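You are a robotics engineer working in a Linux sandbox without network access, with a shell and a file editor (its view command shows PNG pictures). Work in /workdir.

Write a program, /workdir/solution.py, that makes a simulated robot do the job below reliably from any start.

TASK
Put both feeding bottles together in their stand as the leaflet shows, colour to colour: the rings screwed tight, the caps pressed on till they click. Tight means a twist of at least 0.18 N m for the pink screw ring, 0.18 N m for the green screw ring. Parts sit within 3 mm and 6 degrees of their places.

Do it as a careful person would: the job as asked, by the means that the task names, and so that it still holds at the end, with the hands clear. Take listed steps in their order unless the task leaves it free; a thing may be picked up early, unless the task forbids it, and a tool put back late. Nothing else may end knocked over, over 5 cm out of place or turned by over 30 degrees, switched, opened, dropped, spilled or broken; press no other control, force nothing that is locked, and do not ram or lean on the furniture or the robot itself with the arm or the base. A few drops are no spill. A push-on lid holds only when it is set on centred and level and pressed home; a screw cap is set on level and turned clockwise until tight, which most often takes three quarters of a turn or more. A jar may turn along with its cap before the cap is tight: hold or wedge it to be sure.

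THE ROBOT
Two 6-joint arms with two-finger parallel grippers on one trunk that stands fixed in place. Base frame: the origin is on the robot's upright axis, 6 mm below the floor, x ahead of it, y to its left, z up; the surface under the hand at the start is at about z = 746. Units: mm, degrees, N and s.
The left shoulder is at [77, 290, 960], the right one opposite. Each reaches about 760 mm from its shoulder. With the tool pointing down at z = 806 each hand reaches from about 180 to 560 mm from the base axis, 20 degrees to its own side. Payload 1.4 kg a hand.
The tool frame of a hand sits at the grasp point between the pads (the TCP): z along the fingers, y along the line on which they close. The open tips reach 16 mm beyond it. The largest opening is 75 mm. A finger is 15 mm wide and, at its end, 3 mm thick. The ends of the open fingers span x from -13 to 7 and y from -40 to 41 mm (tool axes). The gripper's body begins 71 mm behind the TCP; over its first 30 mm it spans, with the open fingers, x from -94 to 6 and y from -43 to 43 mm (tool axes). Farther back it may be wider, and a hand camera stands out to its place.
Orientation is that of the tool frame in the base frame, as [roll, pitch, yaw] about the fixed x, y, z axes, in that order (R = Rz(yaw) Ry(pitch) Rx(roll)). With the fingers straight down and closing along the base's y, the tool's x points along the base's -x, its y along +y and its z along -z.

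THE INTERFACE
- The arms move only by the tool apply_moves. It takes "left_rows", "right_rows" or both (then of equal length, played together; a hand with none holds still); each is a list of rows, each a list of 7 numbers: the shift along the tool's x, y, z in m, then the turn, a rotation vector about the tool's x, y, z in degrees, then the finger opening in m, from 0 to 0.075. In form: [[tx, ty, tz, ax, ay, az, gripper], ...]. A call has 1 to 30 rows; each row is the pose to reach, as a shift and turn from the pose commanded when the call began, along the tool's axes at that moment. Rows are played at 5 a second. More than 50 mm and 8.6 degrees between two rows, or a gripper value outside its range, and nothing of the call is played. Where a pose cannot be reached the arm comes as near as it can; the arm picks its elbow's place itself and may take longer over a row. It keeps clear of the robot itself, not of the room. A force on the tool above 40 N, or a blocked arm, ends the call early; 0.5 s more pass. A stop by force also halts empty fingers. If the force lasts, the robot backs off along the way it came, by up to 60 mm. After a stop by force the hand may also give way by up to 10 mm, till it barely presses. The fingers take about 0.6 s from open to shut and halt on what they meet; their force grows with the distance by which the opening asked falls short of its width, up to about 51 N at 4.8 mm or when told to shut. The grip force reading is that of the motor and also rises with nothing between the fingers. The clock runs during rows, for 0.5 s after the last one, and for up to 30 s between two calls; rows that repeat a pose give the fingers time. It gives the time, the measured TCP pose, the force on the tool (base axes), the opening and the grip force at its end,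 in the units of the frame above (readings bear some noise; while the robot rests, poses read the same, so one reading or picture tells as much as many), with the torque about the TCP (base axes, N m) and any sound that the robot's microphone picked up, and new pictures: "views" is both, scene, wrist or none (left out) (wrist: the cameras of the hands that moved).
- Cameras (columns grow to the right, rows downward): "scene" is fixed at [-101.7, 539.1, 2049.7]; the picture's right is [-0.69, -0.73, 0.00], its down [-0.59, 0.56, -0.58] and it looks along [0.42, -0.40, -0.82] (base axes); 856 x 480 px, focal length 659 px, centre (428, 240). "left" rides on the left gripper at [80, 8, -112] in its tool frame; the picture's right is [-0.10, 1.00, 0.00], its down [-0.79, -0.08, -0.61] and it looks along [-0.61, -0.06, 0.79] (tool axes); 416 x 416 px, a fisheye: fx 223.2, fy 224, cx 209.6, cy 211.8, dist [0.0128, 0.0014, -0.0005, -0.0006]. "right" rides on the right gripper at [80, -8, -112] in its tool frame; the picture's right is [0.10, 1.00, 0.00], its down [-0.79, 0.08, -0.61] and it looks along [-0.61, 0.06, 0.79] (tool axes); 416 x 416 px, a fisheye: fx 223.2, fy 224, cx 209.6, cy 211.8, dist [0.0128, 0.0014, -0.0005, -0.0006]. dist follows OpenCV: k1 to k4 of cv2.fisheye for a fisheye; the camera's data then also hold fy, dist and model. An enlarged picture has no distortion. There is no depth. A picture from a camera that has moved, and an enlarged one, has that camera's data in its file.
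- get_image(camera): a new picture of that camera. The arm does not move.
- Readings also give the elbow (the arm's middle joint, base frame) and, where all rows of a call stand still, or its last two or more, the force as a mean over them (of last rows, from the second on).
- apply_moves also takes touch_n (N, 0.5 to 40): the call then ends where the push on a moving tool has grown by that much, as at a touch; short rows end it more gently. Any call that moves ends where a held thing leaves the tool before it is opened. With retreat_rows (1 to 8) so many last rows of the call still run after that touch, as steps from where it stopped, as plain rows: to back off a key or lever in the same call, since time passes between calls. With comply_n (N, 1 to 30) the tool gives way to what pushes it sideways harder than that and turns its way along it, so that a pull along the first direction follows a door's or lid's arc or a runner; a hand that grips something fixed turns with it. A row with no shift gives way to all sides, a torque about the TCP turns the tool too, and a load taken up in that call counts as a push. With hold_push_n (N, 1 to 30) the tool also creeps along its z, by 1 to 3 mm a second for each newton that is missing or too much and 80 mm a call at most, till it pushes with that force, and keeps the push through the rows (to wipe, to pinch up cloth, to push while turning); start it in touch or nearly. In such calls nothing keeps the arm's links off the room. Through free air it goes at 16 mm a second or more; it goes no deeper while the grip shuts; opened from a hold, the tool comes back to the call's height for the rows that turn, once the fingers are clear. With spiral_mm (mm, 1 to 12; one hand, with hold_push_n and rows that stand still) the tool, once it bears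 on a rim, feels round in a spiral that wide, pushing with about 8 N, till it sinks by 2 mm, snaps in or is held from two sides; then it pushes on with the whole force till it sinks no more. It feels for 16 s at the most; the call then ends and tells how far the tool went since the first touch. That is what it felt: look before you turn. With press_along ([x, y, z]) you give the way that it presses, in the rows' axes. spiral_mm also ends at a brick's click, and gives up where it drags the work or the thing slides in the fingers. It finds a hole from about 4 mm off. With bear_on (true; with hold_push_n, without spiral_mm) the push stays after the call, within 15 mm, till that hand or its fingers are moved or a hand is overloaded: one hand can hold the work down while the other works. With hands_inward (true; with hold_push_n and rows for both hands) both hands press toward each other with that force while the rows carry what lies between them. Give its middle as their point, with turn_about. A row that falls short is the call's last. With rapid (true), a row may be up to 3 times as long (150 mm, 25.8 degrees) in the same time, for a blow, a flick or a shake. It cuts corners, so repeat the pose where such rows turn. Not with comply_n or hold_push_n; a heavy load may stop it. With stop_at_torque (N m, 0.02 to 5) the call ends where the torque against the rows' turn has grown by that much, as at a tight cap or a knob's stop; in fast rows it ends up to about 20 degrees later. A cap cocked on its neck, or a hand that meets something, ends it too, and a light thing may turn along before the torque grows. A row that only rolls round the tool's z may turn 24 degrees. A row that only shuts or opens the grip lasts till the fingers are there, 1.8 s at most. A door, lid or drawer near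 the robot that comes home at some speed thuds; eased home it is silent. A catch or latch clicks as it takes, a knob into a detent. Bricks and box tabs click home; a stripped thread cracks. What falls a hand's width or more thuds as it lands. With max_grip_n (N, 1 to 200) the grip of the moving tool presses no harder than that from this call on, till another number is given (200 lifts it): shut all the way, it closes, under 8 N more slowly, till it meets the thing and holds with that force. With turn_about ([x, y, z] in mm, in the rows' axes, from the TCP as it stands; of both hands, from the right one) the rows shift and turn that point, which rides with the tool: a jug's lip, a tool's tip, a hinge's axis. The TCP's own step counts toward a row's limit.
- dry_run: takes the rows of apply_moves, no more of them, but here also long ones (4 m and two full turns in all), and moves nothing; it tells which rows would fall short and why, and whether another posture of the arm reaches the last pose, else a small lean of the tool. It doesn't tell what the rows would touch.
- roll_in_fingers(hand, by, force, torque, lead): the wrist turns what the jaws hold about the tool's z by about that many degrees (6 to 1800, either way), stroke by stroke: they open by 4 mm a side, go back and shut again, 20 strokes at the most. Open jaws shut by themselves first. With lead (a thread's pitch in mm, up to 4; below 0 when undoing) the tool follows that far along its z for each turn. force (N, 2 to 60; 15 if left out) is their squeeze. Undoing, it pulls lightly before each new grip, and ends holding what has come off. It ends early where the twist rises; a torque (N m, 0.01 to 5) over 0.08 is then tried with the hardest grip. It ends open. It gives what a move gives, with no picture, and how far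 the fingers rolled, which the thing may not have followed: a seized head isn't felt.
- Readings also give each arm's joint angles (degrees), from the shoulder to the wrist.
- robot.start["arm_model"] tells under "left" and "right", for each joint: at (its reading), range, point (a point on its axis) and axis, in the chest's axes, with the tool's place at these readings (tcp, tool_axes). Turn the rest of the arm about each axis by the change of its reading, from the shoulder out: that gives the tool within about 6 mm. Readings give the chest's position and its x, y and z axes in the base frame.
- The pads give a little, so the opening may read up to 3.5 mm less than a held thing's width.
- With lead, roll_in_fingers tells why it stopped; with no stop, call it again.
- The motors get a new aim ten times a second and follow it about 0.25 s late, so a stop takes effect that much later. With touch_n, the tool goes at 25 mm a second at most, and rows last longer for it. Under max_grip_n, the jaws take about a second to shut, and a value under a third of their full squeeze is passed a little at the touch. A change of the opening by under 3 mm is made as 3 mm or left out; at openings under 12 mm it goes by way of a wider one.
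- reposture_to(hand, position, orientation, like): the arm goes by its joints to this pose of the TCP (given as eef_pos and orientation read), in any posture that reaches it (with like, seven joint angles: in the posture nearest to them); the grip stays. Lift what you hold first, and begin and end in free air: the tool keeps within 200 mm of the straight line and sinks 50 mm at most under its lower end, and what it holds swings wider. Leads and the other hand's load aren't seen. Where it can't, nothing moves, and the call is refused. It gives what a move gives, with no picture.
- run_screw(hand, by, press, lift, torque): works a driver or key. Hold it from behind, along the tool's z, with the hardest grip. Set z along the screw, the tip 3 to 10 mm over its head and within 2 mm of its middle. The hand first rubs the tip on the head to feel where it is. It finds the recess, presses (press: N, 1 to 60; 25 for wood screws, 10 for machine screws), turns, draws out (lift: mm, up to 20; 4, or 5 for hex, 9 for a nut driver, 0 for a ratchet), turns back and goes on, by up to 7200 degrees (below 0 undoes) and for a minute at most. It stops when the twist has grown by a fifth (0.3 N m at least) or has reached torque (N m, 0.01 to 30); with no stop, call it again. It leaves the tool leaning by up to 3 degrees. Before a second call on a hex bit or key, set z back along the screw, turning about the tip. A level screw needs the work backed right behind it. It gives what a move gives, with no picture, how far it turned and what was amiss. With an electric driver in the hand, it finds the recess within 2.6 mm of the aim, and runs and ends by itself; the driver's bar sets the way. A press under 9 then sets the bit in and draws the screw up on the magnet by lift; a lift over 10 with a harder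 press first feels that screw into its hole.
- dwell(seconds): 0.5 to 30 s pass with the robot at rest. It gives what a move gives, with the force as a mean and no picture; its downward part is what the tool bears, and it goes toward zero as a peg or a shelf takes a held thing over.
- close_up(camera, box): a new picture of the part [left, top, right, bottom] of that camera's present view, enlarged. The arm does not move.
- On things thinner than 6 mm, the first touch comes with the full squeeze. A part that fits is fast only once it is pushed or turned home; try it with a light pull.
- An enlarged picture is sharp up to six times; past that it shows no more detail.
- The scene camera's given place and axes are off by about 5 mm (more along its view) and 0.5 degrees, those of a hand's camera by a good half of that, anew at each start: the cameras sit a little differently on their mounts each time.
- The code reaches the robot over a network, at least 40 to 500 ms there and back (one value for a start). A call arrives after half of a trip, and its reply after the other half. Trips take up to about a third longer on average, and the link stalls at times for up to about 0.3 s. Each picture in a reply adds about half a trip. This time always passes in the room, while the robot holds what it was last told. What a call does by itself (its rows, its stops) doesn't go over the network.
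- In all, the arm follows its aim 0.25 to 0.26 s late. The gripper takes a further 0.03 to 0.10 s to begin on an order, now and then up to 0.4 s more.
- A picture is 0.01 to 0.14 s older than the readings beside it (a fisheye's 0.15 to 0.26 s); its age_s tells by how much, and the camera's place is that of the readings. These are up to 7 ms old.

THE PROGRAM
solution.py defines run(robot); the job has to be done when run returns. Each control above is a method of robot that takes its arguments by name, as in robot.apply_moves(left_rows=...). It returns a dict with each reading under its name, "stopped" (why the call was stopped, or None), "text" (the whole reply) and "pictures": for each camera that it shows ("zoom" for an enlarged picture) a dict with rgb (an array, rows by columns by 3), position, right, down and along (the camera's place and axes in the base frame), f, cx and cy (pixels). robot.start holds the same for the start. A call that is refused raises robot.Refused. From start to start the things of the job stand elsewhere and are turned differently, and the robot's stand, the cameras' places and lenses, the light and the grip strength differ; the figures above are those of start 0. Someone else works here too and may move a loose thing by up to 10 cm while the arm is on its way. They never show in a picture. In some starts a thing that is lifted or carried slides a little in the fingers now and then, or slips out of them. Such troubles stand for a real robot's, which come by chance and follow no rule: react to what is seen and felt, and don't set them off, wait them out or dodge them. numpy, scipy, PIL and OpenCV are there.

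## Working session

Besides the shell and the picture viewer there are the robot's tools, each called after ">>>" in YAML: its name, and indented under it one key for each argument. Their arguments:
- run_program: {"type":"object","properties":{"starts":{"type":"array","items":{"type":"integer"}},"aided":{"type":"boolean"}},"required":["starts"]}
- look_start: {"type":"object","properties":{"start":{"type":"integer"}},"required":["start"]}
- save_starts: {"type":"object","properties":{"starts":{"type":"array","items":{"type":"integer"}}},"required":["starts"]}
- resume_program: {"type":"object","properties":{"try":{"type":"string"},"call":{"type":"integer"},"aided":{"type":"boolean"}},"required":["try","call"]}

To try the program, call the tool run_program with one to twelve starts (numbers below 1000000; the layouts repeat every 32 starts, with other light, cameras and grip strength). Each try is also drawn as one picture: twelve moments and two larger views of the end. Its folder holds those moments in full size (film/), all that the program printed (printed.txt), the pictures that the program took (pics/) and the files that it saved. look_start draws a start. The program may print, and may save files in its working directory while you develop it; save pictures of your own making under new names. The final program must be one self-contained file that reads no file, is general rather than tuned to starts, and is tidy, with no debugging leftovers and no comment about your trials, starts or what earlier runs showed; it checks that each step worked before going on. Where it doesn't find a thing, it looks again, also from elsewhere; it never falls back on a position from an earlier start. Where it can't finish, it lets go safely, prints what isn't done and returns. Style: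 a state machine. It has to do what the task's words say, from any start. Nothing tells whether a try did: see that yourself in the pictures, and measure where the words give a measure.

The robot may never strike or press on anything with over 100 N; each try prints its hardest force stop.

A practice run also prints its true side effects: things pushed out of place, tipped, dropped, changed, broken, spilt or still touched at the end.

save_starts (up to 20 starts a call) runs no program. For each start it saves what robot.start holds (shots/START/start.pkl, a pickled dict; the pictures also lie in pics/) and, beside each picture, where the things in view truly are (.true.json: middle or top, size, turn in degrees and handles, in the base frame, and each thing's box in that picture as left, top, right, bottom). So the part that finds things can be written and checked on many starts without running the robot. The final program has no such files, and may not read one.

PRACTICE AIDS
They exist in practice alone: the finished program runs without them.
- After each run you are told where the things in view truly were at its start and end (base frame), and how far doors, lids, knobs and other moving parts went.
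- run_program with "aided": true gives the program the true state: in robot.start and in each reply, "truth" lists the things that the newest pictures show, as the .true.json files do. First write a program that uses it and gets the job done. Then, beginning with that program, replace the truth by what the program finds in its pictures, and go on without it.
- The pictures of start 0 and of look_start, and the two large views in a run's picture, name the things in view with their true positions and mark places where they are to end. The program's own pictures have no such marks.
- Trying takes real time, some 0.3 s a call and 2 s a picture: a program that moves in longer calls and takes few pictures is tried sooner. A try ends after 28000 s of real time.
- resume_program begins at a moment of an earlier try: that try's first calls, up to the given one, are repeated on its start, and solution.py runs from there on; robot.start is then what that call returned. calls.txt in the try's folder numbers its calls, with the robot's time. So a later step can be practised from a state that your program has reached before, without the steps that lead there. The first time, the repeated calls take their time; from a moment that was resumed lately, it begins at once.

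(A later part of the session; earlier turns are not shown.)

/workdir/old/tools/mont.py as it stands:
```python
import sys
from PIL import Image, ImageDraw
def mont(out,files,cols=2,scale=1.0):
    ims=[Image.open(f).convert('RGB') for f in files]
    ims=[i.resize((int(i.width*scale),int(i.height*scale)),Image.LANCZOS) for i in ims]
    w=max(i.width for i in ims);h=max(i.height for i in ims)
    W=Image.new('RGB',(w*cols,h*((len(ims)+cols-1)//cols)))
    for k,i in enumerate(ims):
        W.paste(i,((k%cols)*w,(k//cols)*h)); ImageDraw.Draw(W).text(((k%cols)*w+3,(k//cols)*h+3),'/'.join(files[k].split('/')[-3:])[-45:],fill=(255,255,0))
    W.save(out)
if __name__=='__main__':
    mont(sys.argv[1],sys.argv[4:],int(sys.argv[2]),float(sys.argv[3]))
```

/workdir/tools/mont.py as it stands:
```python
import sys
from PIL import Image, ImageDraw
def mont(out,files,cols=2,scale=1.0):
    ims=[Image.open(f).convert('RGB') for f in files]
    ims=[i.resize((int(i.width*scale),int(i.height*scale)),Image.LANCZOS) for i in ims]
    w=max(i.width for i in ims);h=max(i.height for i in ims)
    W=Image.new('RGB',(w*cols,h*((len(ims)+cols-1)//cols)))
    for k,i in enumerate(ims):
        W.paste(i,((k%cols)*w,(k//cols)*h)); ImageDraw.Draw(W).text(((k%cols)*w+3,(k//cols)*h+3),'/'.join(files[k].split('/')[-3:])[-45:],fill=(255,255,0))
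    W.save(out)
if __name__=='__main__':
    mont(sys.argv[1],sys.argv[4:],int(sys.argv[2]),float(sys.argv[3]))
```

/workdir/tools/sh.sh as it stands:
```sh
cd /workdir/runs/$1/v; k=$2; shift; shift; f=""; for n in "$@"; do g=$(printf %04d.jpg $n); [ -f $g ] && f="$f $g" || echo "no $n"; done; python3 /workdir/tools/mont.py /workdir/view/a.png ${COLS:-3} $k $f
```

```bash
cd /workdir; awk '$1>=64 && $1<=135' runs/069_start1088/log.txt | grep "PICK\|in hand\|PRINT\|FOUND\|shut\|ALIGN\|LOWER" | cut -c1-150
```

```text
64    shut 50.9
66 PRINT carry: stopped in row 6 (left hand): the held thing left the tool; the commanded pose is now the measured one
71    FOUND green bottle 90
71 PICK right pink bottle to wood stand cost 3 alpha 35 h 86 [-11.  55. -24. -64.   1.   1.] 
84    shut 51.1
88    in hand True pink bottle 0.98 0.65 0 [-0.4 -0.3 -0.2  0.2 -0.2 -0.1] 
88 ALIGN
90    in hand True pink bottle 0.97 0.67 0 [-0.1  0.3 -0.1  0.   0.1 -0. ] 
93 LOWER
99    FOUND pink bottle 0
99 PICK left green bottle to wood stand cost 9 alpha -65 h 86 [  8.  30.  29. -75. -20. -50.] 
108    shut 51.1
114    in hand True green bottle 0.47 0.85 1 [0. 0. 0. 0. 0. 0.] 
116 ALIGN
118    in hand False green bottle 0.59 0.77 1 [0. 0. 0. 0. 0. 0.] 
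118 PRINT align: the green bottle is not in the hand as it should be
120 PRINT carry: the green bottle cannot be put down as it is held
121 PRINT carry: the green bottle cannot be put down as it is held
125    in hand True green bottle 0.51 0.81 0 [0. 0. 0. 0. 0. 0.] 
```

```bash
cd /workdir; awk '$1>=99 && $1<=165' runs/069_start1088/log.txt | grep -v "settle\|cand\|leaflet" | cut -c1-130 | head -60; COLS=4 bash tools/sh.sh 069_start1088 0.75 104 114 118 125
```

```text
99    saw r wood stand 0.91 0.60 s0 [492.5 -20.7 753.7] 
99    FOUND pink bottle 0
99    saw r pink bottle 0.91 1.00 s1 [443.2  -8.  806.9] 
99    find_at True pink bottle ['0.91 1.00', '0.91 1.00'] [ 1.1  0.3  0.2  0.  -0.  -0. ]
99 CHOOSE
99 PICK left green bottle to wood stand cost 9 alpha -65 h 86 [  8.  30.  29. -75. -20. -50.] 
102    miss blue tube 0.61 0.67
103    saw l blue tube 0.95 0.64 s1 [457.7 194.6 747.4] 
104    saw l green bottle 0.93 1.00 s0 [459.5 308.8 761.4] 
105    line [ 0.1 -0.7 -0.3  0.1  0.1 -0.1] F [ 0.5 -0.3  3. ] 74.9
106    saw l green bottle 0.78 1.00 s2 [459.6 308.9 761.5] 
108    shut 51.1
108 LIFT
109    line [-1.3 -0.  -1.8 -0.1  0.4  0.1] F [ 0.8 -0.1 -5.2] 51.1
109 CARRY
112    miss pink bottle 0.00 0.70
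112    saw l green cap 0.93 0.42 s22 [ 489.9 -211.5  759.9] 
113    saw l pink bottle 0.70 0.51 s7 [446.8  -7.2 805.6] 
114    in hand True green bottle 0.47 0.85 1 [0. 0. 0. 0. 0. 0.] 
116 ALIGN
117    line [-2.  -0.7 -7.9  0.8  0.9  0.2] F [-14.1   0.4   1.5] 51.1
118    saw l wood stand 0.83 0.29 s1 [497.2 -19.7 752.7] 
118    in hand False green bottle 0.59 0.77 1 [0. 0. 0. 0. 0. 0.] 
118 PRINT align: the green bottle is not in the hand as it should be
118 RECOVER
120    line [-1.8 -1.   3.5  0.2  0.4 -0.1] F [13.4 -2.  -2.6] 51.1
120 CARRY
120 PRINT carry: the green bottle cannot be put down as it is held
120 RECOVER
121 CARRY
121 PRINT carry: the green bottle cannot be put down as it is held
121 RECOVER
122 CARRY
124    saw l blue tube 0.80 0.89 s31 [459.  195.1 746.7] 
124    saw l pink ring 0.91 0.62 s14 [617.  101.6 746.1] 
124    saw l pink bottle 0.87 1.00 s21 [446.3  -8.1 804.9] 
124    miss wood stand 0.54 0.81
125    in hand True green bottle 0.51 0.81 0 [0. 0. 0. 0. 0. 0.] 
125 SET_DOWN
126    line [-2.1  0.7 -1.  -0.3  0.7  0.1] F [-6.5 -2.6  2.7] 51.1
133 RELEASE
136    line [ 1.1  0.7  2.1 -0.1  0.1  0.1] F [ 1.4 -0.1 -4.5] 74.9
136 CHECK
137    miss wood stand 0.56 0.81
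138    FOUND green bottle 0
138    saw l green bottle 0.94 1.00 s2 [529.7 298.7 796.6] 
138    find_at True green bottle ['0.94 1.00', '0.94 1.00'] [-0.9 -1.8 -3.4  0.2  0.6 -0.1]
138 CHOOSE
138 PICK left green bottle to wood stand cost 4 alpha 45 h 86 [ -9.  31.  20. -82.  33.  41.] 
141    saw l green bottle 0.83 1.00 s0 [529.1 298.2 796.4] 
142    line [-0.4 -0.2 -0.3 -0.1 -0.3  0.3] F [1.  0.  3.9] 74.9
143    saw l green bottle 0.94 1.00 s1 [529.2 298.2 796.4] 
147    shut 51.1
147 LIFT
148    line [-0.7 -0.4 -2.4  0.1  0.4 -0. ] F [-0.3  0.1 -6.2] 51.1
148 CARRY
150    saw l pink bottle 0.94 0.46 s18 [445.8  -8.6 804.2] 
151    in hand True green bottle 1.00 0.72 0 [-0.5  1.1 -0.2 -0.1 -0.5  0.1] 
152 ALIGN
153    line [-0.7  0.4 -0.3  0.5  0.3 -0. ] F [1.6 0.3 3. ] 51.1
```

View /workdir/view/a.png

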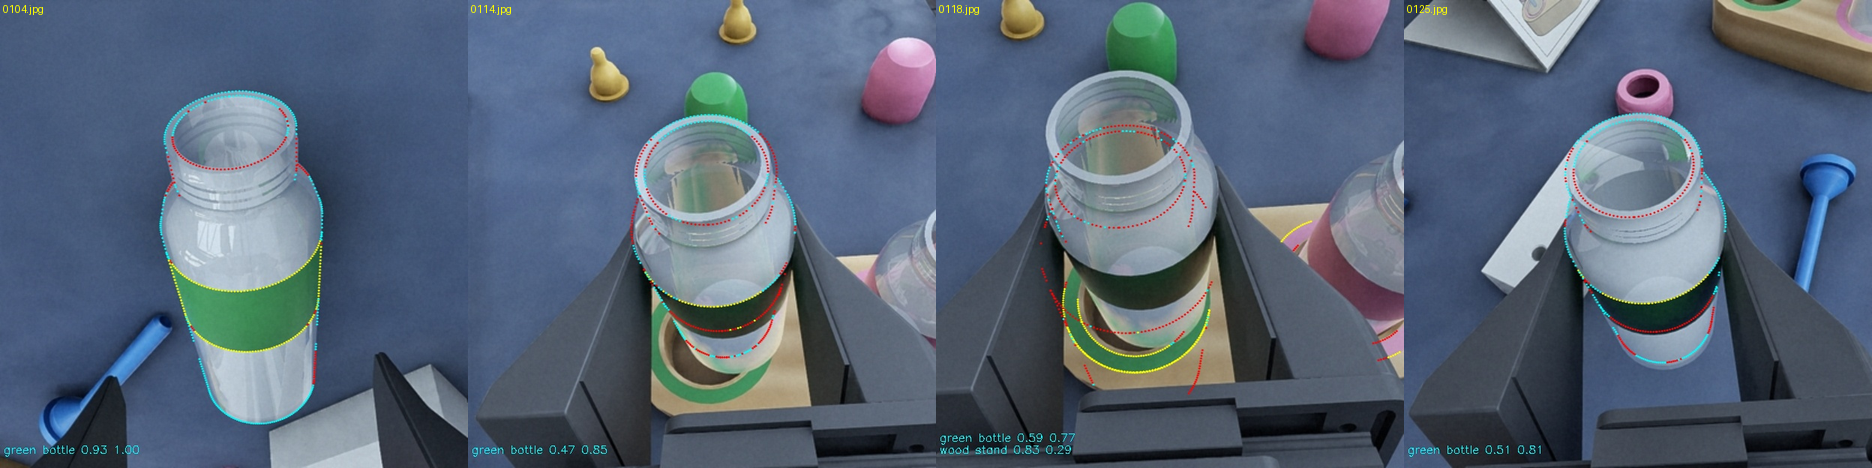

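```bash
cd /workdir && wc -l src/*.py && cat src/90_job.py
```

```text
   128 src/10_geometry.py
   237 src/20_shapes.py
   274 src/30_vision.py
   170 src/40_kinematics.py
   185 src/50_arm.py
    41 src/55_parts.py
   275 src/60_world.py
   328 src/70_eyes.py
   416 src/80_planner.py
   480 src/90_job.py
  2534 total
# ---------------------------------------------------------------- the job, as a state machine

# A picture or posture so odd that the reckoning fails counts as trouble, too.
MISHAPS = (Trouble, ArithmeticError, LookupError, ValueError, cv2.error)


class State(Enum):
    SURVEY = auto()
    CHOOSE = auto()
    SEARCH = auto()
    DRAG = auto()
    PICK = auto()
    LIFT = auto()
    CARRY = auto()
    SET_DOWN = auto()
    ALIGN = auto()
    LOWER = auto()
    SCREW = auto()
    CLAMP = auto()
    TIGHTEN = auto()
    PRESS = auto()
    RELEASE = auto()
    CHECK = auto()
    RECOVER = auto()
    INSPECT = auto()
    FINISH = auto()
    DONE = auto()


class Job:
    """Each state has a method of its name, which does a step, checks it and returns the next state."""
    # Tool poses from a shoulder: bearing to its own side, distance, height, tilt outward, lean and roll.
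    PARKED = (45, 270, 50, 10, 0, 0)
    LOOKOUTS = ((-20, 330, 100, 32, 0, 0), (-45, 270, 50, 8, 0, 0),
                (-50, 400, 60, 25, 10, -55), (15, 330, 60, 25, -10, 50))
    MOST_STATES, MOST_SETBACKS, MOST_SEARCHES, MOST_TRIES_A_HOLD = 1500, 12, 24, 3
    TIGHT = 0.4           # N m, with a margin over what is asked
    SCREW_PUSH = 10       # N; it also keeps the bottle from turning in its hole
    THREAD_TURN = 640     # degrees after which a ring should be down
    # Where a part is tried while it strikes its support (mm): toward the camera, which judges distance least well,
    # and aside.
    PROBES = ((0.7, 0), (2, 0), (-0.6, 0), (0.5, 1.4), (0.5, -1.4), (3.3, 0), (-1.9, 0))
    PRESS_PUSHES = (6, 12, 17, 21, 25, 29, 33)

    def __init__(self, robot):
        self.body = Body(robot)
        self.world = World(self.body.arms)
        self.eyes = Eyes(self.body, self.world)
        self.planner = Planner(self.world)
        self.move = self.spin = self.released = self.failed = None
        self.fewest_open = len(self.world.open_steps())
        self.setbacks = self.searches = self.tries = self.probe = 0
        self.state, self.inspected = State.SURVEY, False

    def run(self):
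        for count in itertools.count():
            if self.state is State.DONE:
                return
            spent = count > self.MOST_STATES or self.setbacks > self.MOST_SETBACKS
            if (spent and self.state in (State.CHOOSE, State.CARRY)) or self.setbacks > 2 * self.MOST_SETBACKS:
                self.state = State.FINISH
            self.state = self.step(self.state)

    def step(self, state):
        try:
            return getattr(self, state.name.lower())()
        except MISHAPS as trouble:
            print(f"{state.name.lower()}: {trouble}")
            self.setbacks += 1
            self.tries += 1
            if state is not State.RECOVER:
                self.failed = state
            return State.RECOVER

    @staticmethod
    def posture(arm, bearing, distance, height, tilt, lean, roll):
        return joint_angles(spin(Z, bearing * arm.side) @ shift((distance, 0, height)) @ spin(Y, 180 - tilt)
                            @ spin(X, lean * arm.side) @ spin(Z, roll * arm.side))

    def go(self, arm, angles):
        if norm(angles - arm.angles) > 4:
            arm.travel(self.planner.route(arm, angles))

    def park(self, arm):
        self.go(arm, self.posture(arm, *self.PARKED))

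    def go_over(self, opening):
        """Goes over the thing of the move. Tells whether it is still where the move was planned for."""
        arm, thing, grip = self.move.arm, self.move.thing, self.move.grip
        planned, arm.gap = thing.pose @ grip, opening
        self.park(self.world.other(arm))
        self.go(arm, arm.angles_for(shift(self.planner.way_up(thing)) @ planned))
        self.world.stir(thing.carrier or thing)
        self.eyes.review(arm)
        if LOST in (thing.state, (thing.carrier or thing).state) or not alike(planned, thing.pose @ grip, 12, 8):
            return False
        arm.way_out = shift(self.planner.way_up(thing)) @ thing.pose @ grip
        arm.settle(arm.way_out, tolerance=4)
        return True

    def look_toward(self, spot):
        """Looks at a spot on the table from a new place."""
        arm = min(self.world.arms,
                  key=lambda arm: norm(spot - arm.shoulder[:2, 3]) + 200 * (self.planner.random.random() + arm.dazzled))
        self.park(self.world.other(arm))
        self.go(arm, self.planner.lookout(arm, self.eyes.lenses[arm].mount, np.r_[spot, self.world.table.height]))
        self.eyes.review(arm)

    def moves_for(self, steps):
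        """The moves that would further the first of the open steps. As a last resort, the block is put aside."""
        world, planner, kind = self.world, self.planner, steps[0][0]
        begun = [rider for bottle in world.bottles for rider in bottle.riders
                 if rider.kind == kind and (kind, bottle) in steps]
        moves = [planner.regrip(rider, kind == "ring" and not self.is_down(rider)) for rider in begun]
        if len(steps) == len(world.parts):
            moves = planner.rescue()
        moves = moves or [planner.transfer(thing, support)
                          for thing in world.parts for support in world.places_for(thing)
                          if thing.kind == kind and thing.state == LOOSE and not thing.sits_on(support)]
        if self.setbacks and all(move.cost == np.inf for move in moves):
            moves += [other for move in moves for other in planner.unblocking(move.thing)]
        return moves

    def plan_place(self):
        """Chooses how the load is put on its support, or else on the table: a little higher as tries fail."""
        move, arm, planner = self.move, self.move.arm, self.planner
        if arm.load is self.world.block:
            self.spin = np.eye(4)
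        elif move.support:
            move.rest, self.spin = planner.placing(arm, [arm.load.seat_on(move.support)], True)
        elif self.tries or move.rest is None:
            move.rest, self.spin = planner.rest_for(arm, 3 * np.clip(self.tries - self.MOST_TRIES_A_HOLD - 1, 0, 5))
        else:
            move.rest, self.spin = planner.placing(arm, [move.rest], False)

    def goal(self):
        """Where the load is to come to rest."""
        move = self.move
        return (move.arm.load.seat_on(move.support) if move.support else move.rest) @ self.spin

    def tool_over_goal(self, height):
        tool = raised(self.goal(), height) @ inverse(self.move.arm.hold)
        toward_camera = unit((apply(tool, CAMERA_BALLS[0, :3]) - self.goal()[:3, 3]) * [1, 1, 0])
        return shift(np.dot(self.PROBES[self.probe], [toward_camera, np.cross(Z, toward_camera)])) @ tool

    def settle_load(self, height, **options):
        """Brings the point of the load that first meets its support over its goal."""
        arm, part = self.move.arm, self.move.arm.load.part
        arm.settle(self.tool_over_goal(height), point=apply(arm.hold, part.guide * Z), **options)

    def load_height(self):
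        return (self.move.arm.load.pose - self.goal())[2, 3]

    def check_thing(self, strict=False):
        """Measures where the thing is that is to be taken."""
        arm, thing = self.move.arm, self.move.thing
        if not self.eyes.confirm(self.eyes.look_at(arm, thing), thing, strict):
            thing.become(LOST)
            raise Trouble(f"the {thing} is no longer in front of the fingers")

    def check_load(self, view, **options):
        """Measures how the load is held. It has to be seen before it goes into its place."""
        if not view.arm.holds() or (not self.eyes.find_in_hand(view, **options) and self.move.support):
            raise Trouble(f"the {view.arm.load} is not in the hand as it should be")

    def looks_entered(self):
        """Whether a soft load has truly gone down over its support, and not just given way in the fingers."""
        arm, part, before = self.move.arm, self.move.arm.load.part, self.move.arm.hold
        view = self.eyes.look_at(arm, arm.load, self.move.support)
        self.eyes.confirm(view, self.move.support)
        self.check_load(view)
        if not alike(before, arm.hold, np.inf, 12):
            raise Trouble(f"the {arm.load} has tipped in the fingers")
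        return self.load_height() < part.release + 2.8

    def clicked(self):
        return any("snap" in sound for sound in self.body.sounds)

    def is_down(self, ring):
        return ring.turned >= self.THREAD_TURN * (1 if ring.proud < 2.5 else 2)

    # ------------------------------------------------------------ the states

    def survey(self):
        """Looks over the table from high up with both cameras."""
        for arm in self.body.arms:
            arm.travel([self.posture(arm, *self.PARKED)])
        for arm in self.body.arms:
            for lookout in self.LOOKOUTS:
                arm.travel([self.posture(arm, *lookout)])
                self.eyes.review(arm)
            arm.travel([self.posture(arm, *self.PARKED)])
        return State.CHOOSE

    def choose(self):
        """Plans the next move for the first step of the leaflet that is not done, or at last to put the block back."""
        world, planner = self.world, self.planner
        world.note_seated()
        steps = world.open_steps()
        if len(steps) < self.fewest_open:
            self.fewest_open, self.setbacks = len(steps), 0
        if not steps and not world.block_is_aside():
            return State.FINISH if self.inspected else State.INSPECT
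        if world.lost():
            return State.SEARCH if self.searches < self.MOST_SEARCHES else State.FINISH
        planner.note_table()
        planner.daring = self.setbacks
        self.eyes.clues, self.eyes.thorough = {}, False
        moves = self.moves_for(steps) if steps else [planner.restoring()]
        self.move, self.inspected = min(moves, key=lambda move: move.cost), False
        if self.move.cost == np.inf:
            for move in moves:
                if move.thing.state == LOOSE:
                    move.thing.become(LOST)
            raise Trouble(f"no way was found to handle the {self.move.thing}")
        return State.PICK if self.move.drags is None else State.DRAG

    def search(self):
        """Looks for a lost thing from a new place: at a clue, ever farther round where it was, or anywhere."""
        lost, random = self.world.lost(), self.planner.random
        spot = random.uniform((250, -500), (700, 500))
        if self.searches % 3 < 2 and lost[0].colour in self.eyes.clues:
            spot = self.eyes.clues.pop(lost[0].colour)[:2]
        elif self.searches < self.MOST_SEARCHES / 2 and lost[0].pose is not None:
            spot = lost[0].middle[:2] + random.normal(0, 20 * self.searches, 2)
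        self.searches += 1
        self.eyes.thorough = self.searches > 2
        self.look_toward(spot)
        if len(self.world.lost()) < len(lost):
            self.searches = 0
        return State.CHOOSE

    def drag(self):
        """Rolls or shoves a thing with the shut fingers, as it cannot be taken where it is."""
        arm, thing, grip = self.move.arm, self.move.thing, self.move.grip
        if self.go_over(opening=0):
            arm.line(thing.pose @ grip, pace=6)
            arm.way_out = shift(self.move.drags[-1]) @ arm.way_out
            arm.line(*(shift(self.move.drags) @ thing.pose @ grip), pace=6)
            arm.back_out()
            thing.become(LOST)
        return State.CHOOSE

    def pick(self):
        """Takes hold of a thing."""
        arm, thing, grip = self.move.arm, self.move.thing, self.move.grip
        self.tries = 0
        self.body.sounds.clear()
        if not self.go_over(thing.part.opening):
            return State.CHOOSE
        if thing.state == LOOSE:
            self.check_thing(strict=self.setbacks < self.MOST_SETBACKS / 2)
        arm.line(raised(thing.pose @ grip, 2))
        self.check_thing()
        arm.settle(thing.pose @ grip, point=PAD)
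        arm.shut(thing.part.squeeze)
        width = 2 * thing.shape.radius_at(apply(grip, PAD)[2])
        if not min(thing.part.squashes(arm.opening)) * width - 7 < arm.opening < width + 5:
            raise Trouble(f"the fingers shut to {arm.opening} mm on the {thing}")
        if thing.state == SEATED and not self.is_down(thing):
            arm.take(thing)
            return State.SCREW if thing.kind == "ring" else State.PRESS
        if thing.state == SEATED:
            self.move.support = self.world.stand
        arm.take(thing.carrier or thing)
        return State.LIFT

    def lift(self):
        arm, thing, load = self.move.arm, self.move.thing, self.move.arm.load
        before, arm.way_out = load.pose, shift(self.planner.way_up(load)) @ arm.tool
        arm.back_out()
        if not arm.holds():
            raise Trouble(f"the {load} did not come along")
        if load is thing:
            return State.CARRY
        view = self.eyes.look_at(arm, load, self.world.stand)
        if self.eyes.find_in_hand(view) or not self.eyes.fit(view, load, before, doubt_of(2, 2, 2, 2, 2, 2)).good:
            return State.CLAMP
        arm.take(thing)
        self.world.lay(load, before, 0)
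        self.move.support, thing.turned = load, 0.0
        raise Trouble(f"the {thing} came off its bottle")

    def carry(self):
        """Takes the load over its place, and looks at both."""
        move, arm, self.probe = self.move, self.move.arm, 0
        if self.tries >= self.MOST_TRIES_A_HOLD or move.support not in self.world.places_for(arm.load):
            move.support = None
        self.plan_place()
        hover = arm.load.part.hover if move.support else RISE
        planned = self.tool_over_goal(hover)
        self.go(arm, arm.angles_for(planned))
        if move.support:
            self.world.stir(move.support)
        self.eyes.review(arm)
        self.check_load(self.eyes.look_at(arm, arm.load))
        if ((move.support and move.support not in self.world.places_for(arm.load))
                or not alike(planned, self.tool_over_goal(hover), 15, 10)):
            raise Trouble(f"the {arm.load} or its place has shifted")
        arm.way_out = self.tool_over_goal(hover)
        self.settle_load(hover, tolerance=3)
        return State.ALIGN if move.support else State.SET_DOWN

    def set_down(self):
        """Lowers the load onto the table."""
        self.move.arm.line(self.tool_over_goal(6))
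        self.move.arm.settle(self.tool_over_goal(0), tolerance=1.2)
        return State.RELEASE

    def align(self):
        """Lines the load up by eye just over its support."""
        arm, support, part = self.move.arm, self.move.support, self.move.arm.load.part
        arm.line(self.tool_over_goal(part.entry + 11))
        for _ in range(3):
            view, before = self.eyes.look_at(arm, arm.load, support), arm.tool
            self.eyes.confirm(view, support)
            self.check_load(view, most_swing=8)  # half hidden in its support, it can look more tilted than it is
            self.settle_load(part.entry + 4, tolerance=0.8)
            if alike(before, arm.tool, 14, 4):
                break
        return State.LOWER

    def lower(self):
        """Lowers the load into its place: gently at first, to feel whether it enters."""
        arm, part = self.move.arm, self.move.arm.load.part
        entered = max(part.entry - 7, part.release)
        self.settle_load(entered, tolerance=1.3, tries=3)
        down = self.load_height() < entered + 3.7
        if down and part.bears:
            arm.line(self.tool_over_goal(part.release - 2), pace=5)
            down = self.load_height() < max(entered - 1, part.release + 4)
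        elif down:
            self.settle_load(part.release, tolerance=1.3, tries=3)
            down = self.load_height() < part.release + 2.8 and (arm.load.kind != "teat" or self.looks_entered())
        if down:
            return {"ring": State.SCREW, "cap": State.PRESS}.get(arm.load.kind, State.RELEASE)
        if self.probe + 1 == len(self.PROBES):
            raise Trouble(f"the {arm.load} does not go down into its place")
        self.probe += 1
        return State.ALIGN

    def screw(self):
        """Turns a ring by one stroke while pushing its bottle into the stand."""
        arm, ring = self.move.arm, self.move.thing
        step, before = 4, arm.tool
        path = self.planner.stroke(arm, pose(self.move.support.pose[:3, :3], ring.pose[:3, 3]), step)
        push = self.SCREW_PUSH * (1.6 if ring.turned > self.THREAD_TURN else 1)
        arm.follow([path[0], path[0], *path], push, rest=2)
        ring.turned += -heading((arm.tool @ inverse(before))[:3, 0]) % 360
        return State.RELEASE

    def clamp(self):
        """Holds the bottle out by its ring, and takes its foot with the other hand."""
        arm, bottle = self.move.arm, self.move.arm.load
        holder = self.world.other(arm)
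        frame, grip = self.planner.meeting(arm)
        self.go(arm, arm.angles_for(frame @ inverse(arm.hold)))
        self.check_load(self.eyes.look_at(arm, bottle))
        holder.gap = WIDE_OPEN
        self.go(holder, holder.angles_for(bottle.pose @ grip @ shift(-RISE * Z)))
        holder.way_out = holder.tool
        view = self.eyes.look_at(holder, bottle)
        fit = self.eyes.fit(view, bottle, bottle.pose, doubt_of(4, 4, 4, 2, 2, 2))
        target = (fit.pose if fit.good else bottle.pose) @ grip
        holder.settle(target @ shift(-RISE * Z), tolerance=3)
        holder.line(target)
        holder.settle(target, tolerance=1.5)
        holder.shut(40)
        if not 44 < holder.opening < 56:
            raise Trouble(f"the foot of the {bottle} is not in the hand")
        return State.TIGHTEN

    def tighten(self):
        """Turns the ring in small steps till the hand on the bottle feels the twist."""
        arm, ring, bottle = self.move.arm, self.move.thing, self.move.arm.load
        holder, frame = self.world.other(arm), bottle.pose
        holder.relax()

        def twist():
            force, torque = holder.wrench[:3], holder.wrench[3:]
            return -frame[:3, 2] @ (torque + np.cross(holder.tool[:3, 3] - frame[:3, 3], force) / 1000)

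        idle = twist()
        for angles in self.planner.stroke(arm, frame, 2)[1:]:
            arm.follow([angles], rest=0)
            if twist() - max(idle, 0) > self.TIGHT:
                ring.fast = True
                break
        else:
            ring.turned = self.THREAD_TURN - 200
        arm.relax()
        holder.open(WIDE_OPEN)
        holder.back_out()
        self.park(holder)
        return State.CARRY

    def press(self):
        """Pushes a cap harder and harder till it clicks."""
        arm, cap = self.move.arm, self.move.thing
        arm.shut(40)
        height = arm.tool[2, 3]
        for push in self.PRESS_PUSHES:
            arm.follow([arm.angles], push)
            if self.clicked():
                return State.RELEASE
            if height - arm.tool[2, 3] > 8 + 0.8 * push:
                break
        raise Trouble(f"the {cap} did not click")

    def release(self):
        arm, self.released = self.move.arm, self.move.arm.load
        self.released.become(LOST)
        self.released.fast |= self.released.kind == "cap" and self.clicked()
        arm.open(self.move.thing.part.opening)
        arm.way_out = raised(arm.tool, CLEAR)
        arm.back_out()
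        return State.CHECK

    def check(self):
        """Looks how the thing that was let go has come to rest."""
        arm, support, thing = self.move.arm, self.move.support, self.released
        if support:
            self.world.stir(support)
            thing.become(LOOSE)
            view = self.eyes.look_at(arm, thing, support)
            self.eyes.confirm(view, support)
            if not self.eyes.find_at(view, thing, thing.seat_on(support)) or not thing.sits_on(support):
                thing.become(LOST)
                raise Trouble(f"the {thing} does not sit in its place")
        else:
            self.eyes.review(arm)
        return State.CHOOSE

    def recover(self):
        """Frees the hands after trouble. What is still held and free to be carried is put in its place anew."""
        carrying = self.failed in (State.LIFT, State.CARRY, State.SET_DOWN, State.ALIGN,
                                   State.LOWER, State.CLAMP, State.TIGHTEN)
        for arm in sorted(self.body.arms, key=lambda arm: bool(arm.load)):
            arm.get_in_step()
            if arm.load:
                arm.play([arm.command], rest=4)
            if arm.load and not (carrying and arm.holds()):
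                self.move.support = None if carrying else self.move.support
                return State.RELEASE
            if not arm.load and not arm.gap:
                arm.open(WIDE_OPEN)
            arm.back_out()
            if self.world.other(arm).load:
                self.park(arm)
        return State.CARRY if any(arm.load for arm in self.body.arms) else State.CHOOSE

    def inspect(self):
        """Looks at the finished bottles once more."""
        self.inspected = True
        self.look_toward(self.world.stand.middle[:2])
        return State.CHOOSE

    def finish(self):
        """Lets go of what is still held, takes the hands away and tells what is left undone."""
        for arm in sorted(self.body.arms, key=lambda arm: bool(arm.load)):
            with suppress(*MISHAPS):
                arm.get_in_step()
                if arm.load:
                    self.move.support = None
                    self.plan_place()
                    self.go(arm, arm.angles_for(self.tool_over_goal(RISE)))
                    self.set_down()
            with suppress(*MISHAPS):
                arm.open(WIDE_OPEN)
                arm.back_out()
                self.park(arm)
        undone = [f"the {kind} step of the {bottle}" for kind, bottle in self.world.open_steps()]
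        if self.world.block_is_aside():
            undone.append("putting the block back")
        print("Not done: " + ", ".join(undone) if undone else "Both bottles are put together in their stand.")
        return State.DONE


def run(robot):
    Job(robot).run()
```

```bash
cd /workdir && cat dev/final.sh dev/build.sh dev/x_block.py tools/ed.py && head -40 src/10_geometry.py
```

```text
cd /workdir; cat src/*.py | grep -v '# DEBUG$' > solution.py; python3 -m py_compile solution.py; wc solution.py
cd /workdir; cat src/*.py dev/hooks.py $2 > solution.py; python3 -m py_compile solution.py; [ -n "$1" ] && echo "$1" > dev/resume.txt; true
@wrap(Planner, '_rolling')
def _(old, self, thing, arm): return old(self, thing, arm) if self.world.block_is_aside() else Move(np.inf, arm, thing, None)
def sub(path, old, new):
    path=full(path); s=open(path).read(); assert s.count(old)==1, (path, s.count(old), old[:60]); open(path,'w').write(s.replace(old,new))
def between(path, a, b, new):
    path=full(path); s=open(path).read(); i=s.index(a); j=s.index(b,i+1) if b else len(s); open(path,'w').write(s[:i]+new+s[j:])
def full(p):
    import glob
    return glob.glob('/workdir/src/%d_*.py'%p)[0] if isinstance(p,int) else p
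"""Puts two feeding bottles together in their stand: bottles, tubes, teats, screw rings and caps, colour to colour.

The hand cameras find the parts by fitting their shapes to the pictures, and the same fits teach the program the
errors of its arms. Each ring is screwed down in the stand and tightened while the other hand holds its bottle; each
cap is pressed till it clicks. The state machine is the class Job at the end of the file.
"""
import itertools
from contextlib import suppress
from dataclasses import dataclass, field
from enum import Enum, auto
from functools import cached_property

import cv2
import numpy as np
from scipy.ndimage import distance_transform_edt, gaussian_filter1d
from scipy.sparse.csgraph import dijkstra
from scipy.spatial import ConvexHull
from scipy.spatial.distance import cdist
from scipy.spatial.transform import Rotation

# ---------------------------------------------------------------- geometry (mm, degrees)

X, Y, Z = np.eye(3)
norm = np.linalg.norm


def unit(v):
    return v / np.maximum(norm(v, axis=-1, keepdims=True), 1e-9)


def turn(vector):
    """Rotation matrix of a rotation vector."""
    return cv2.Rodrigues(np.radians(np.asarray(vector, float)))[0]


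def turn_of(matrix):
    """Rotation vector of a rotation matrix or pose."""
    return Rotation.from_matrix(matrix[:3, :3]).as_rotvec(degrees=True)
```

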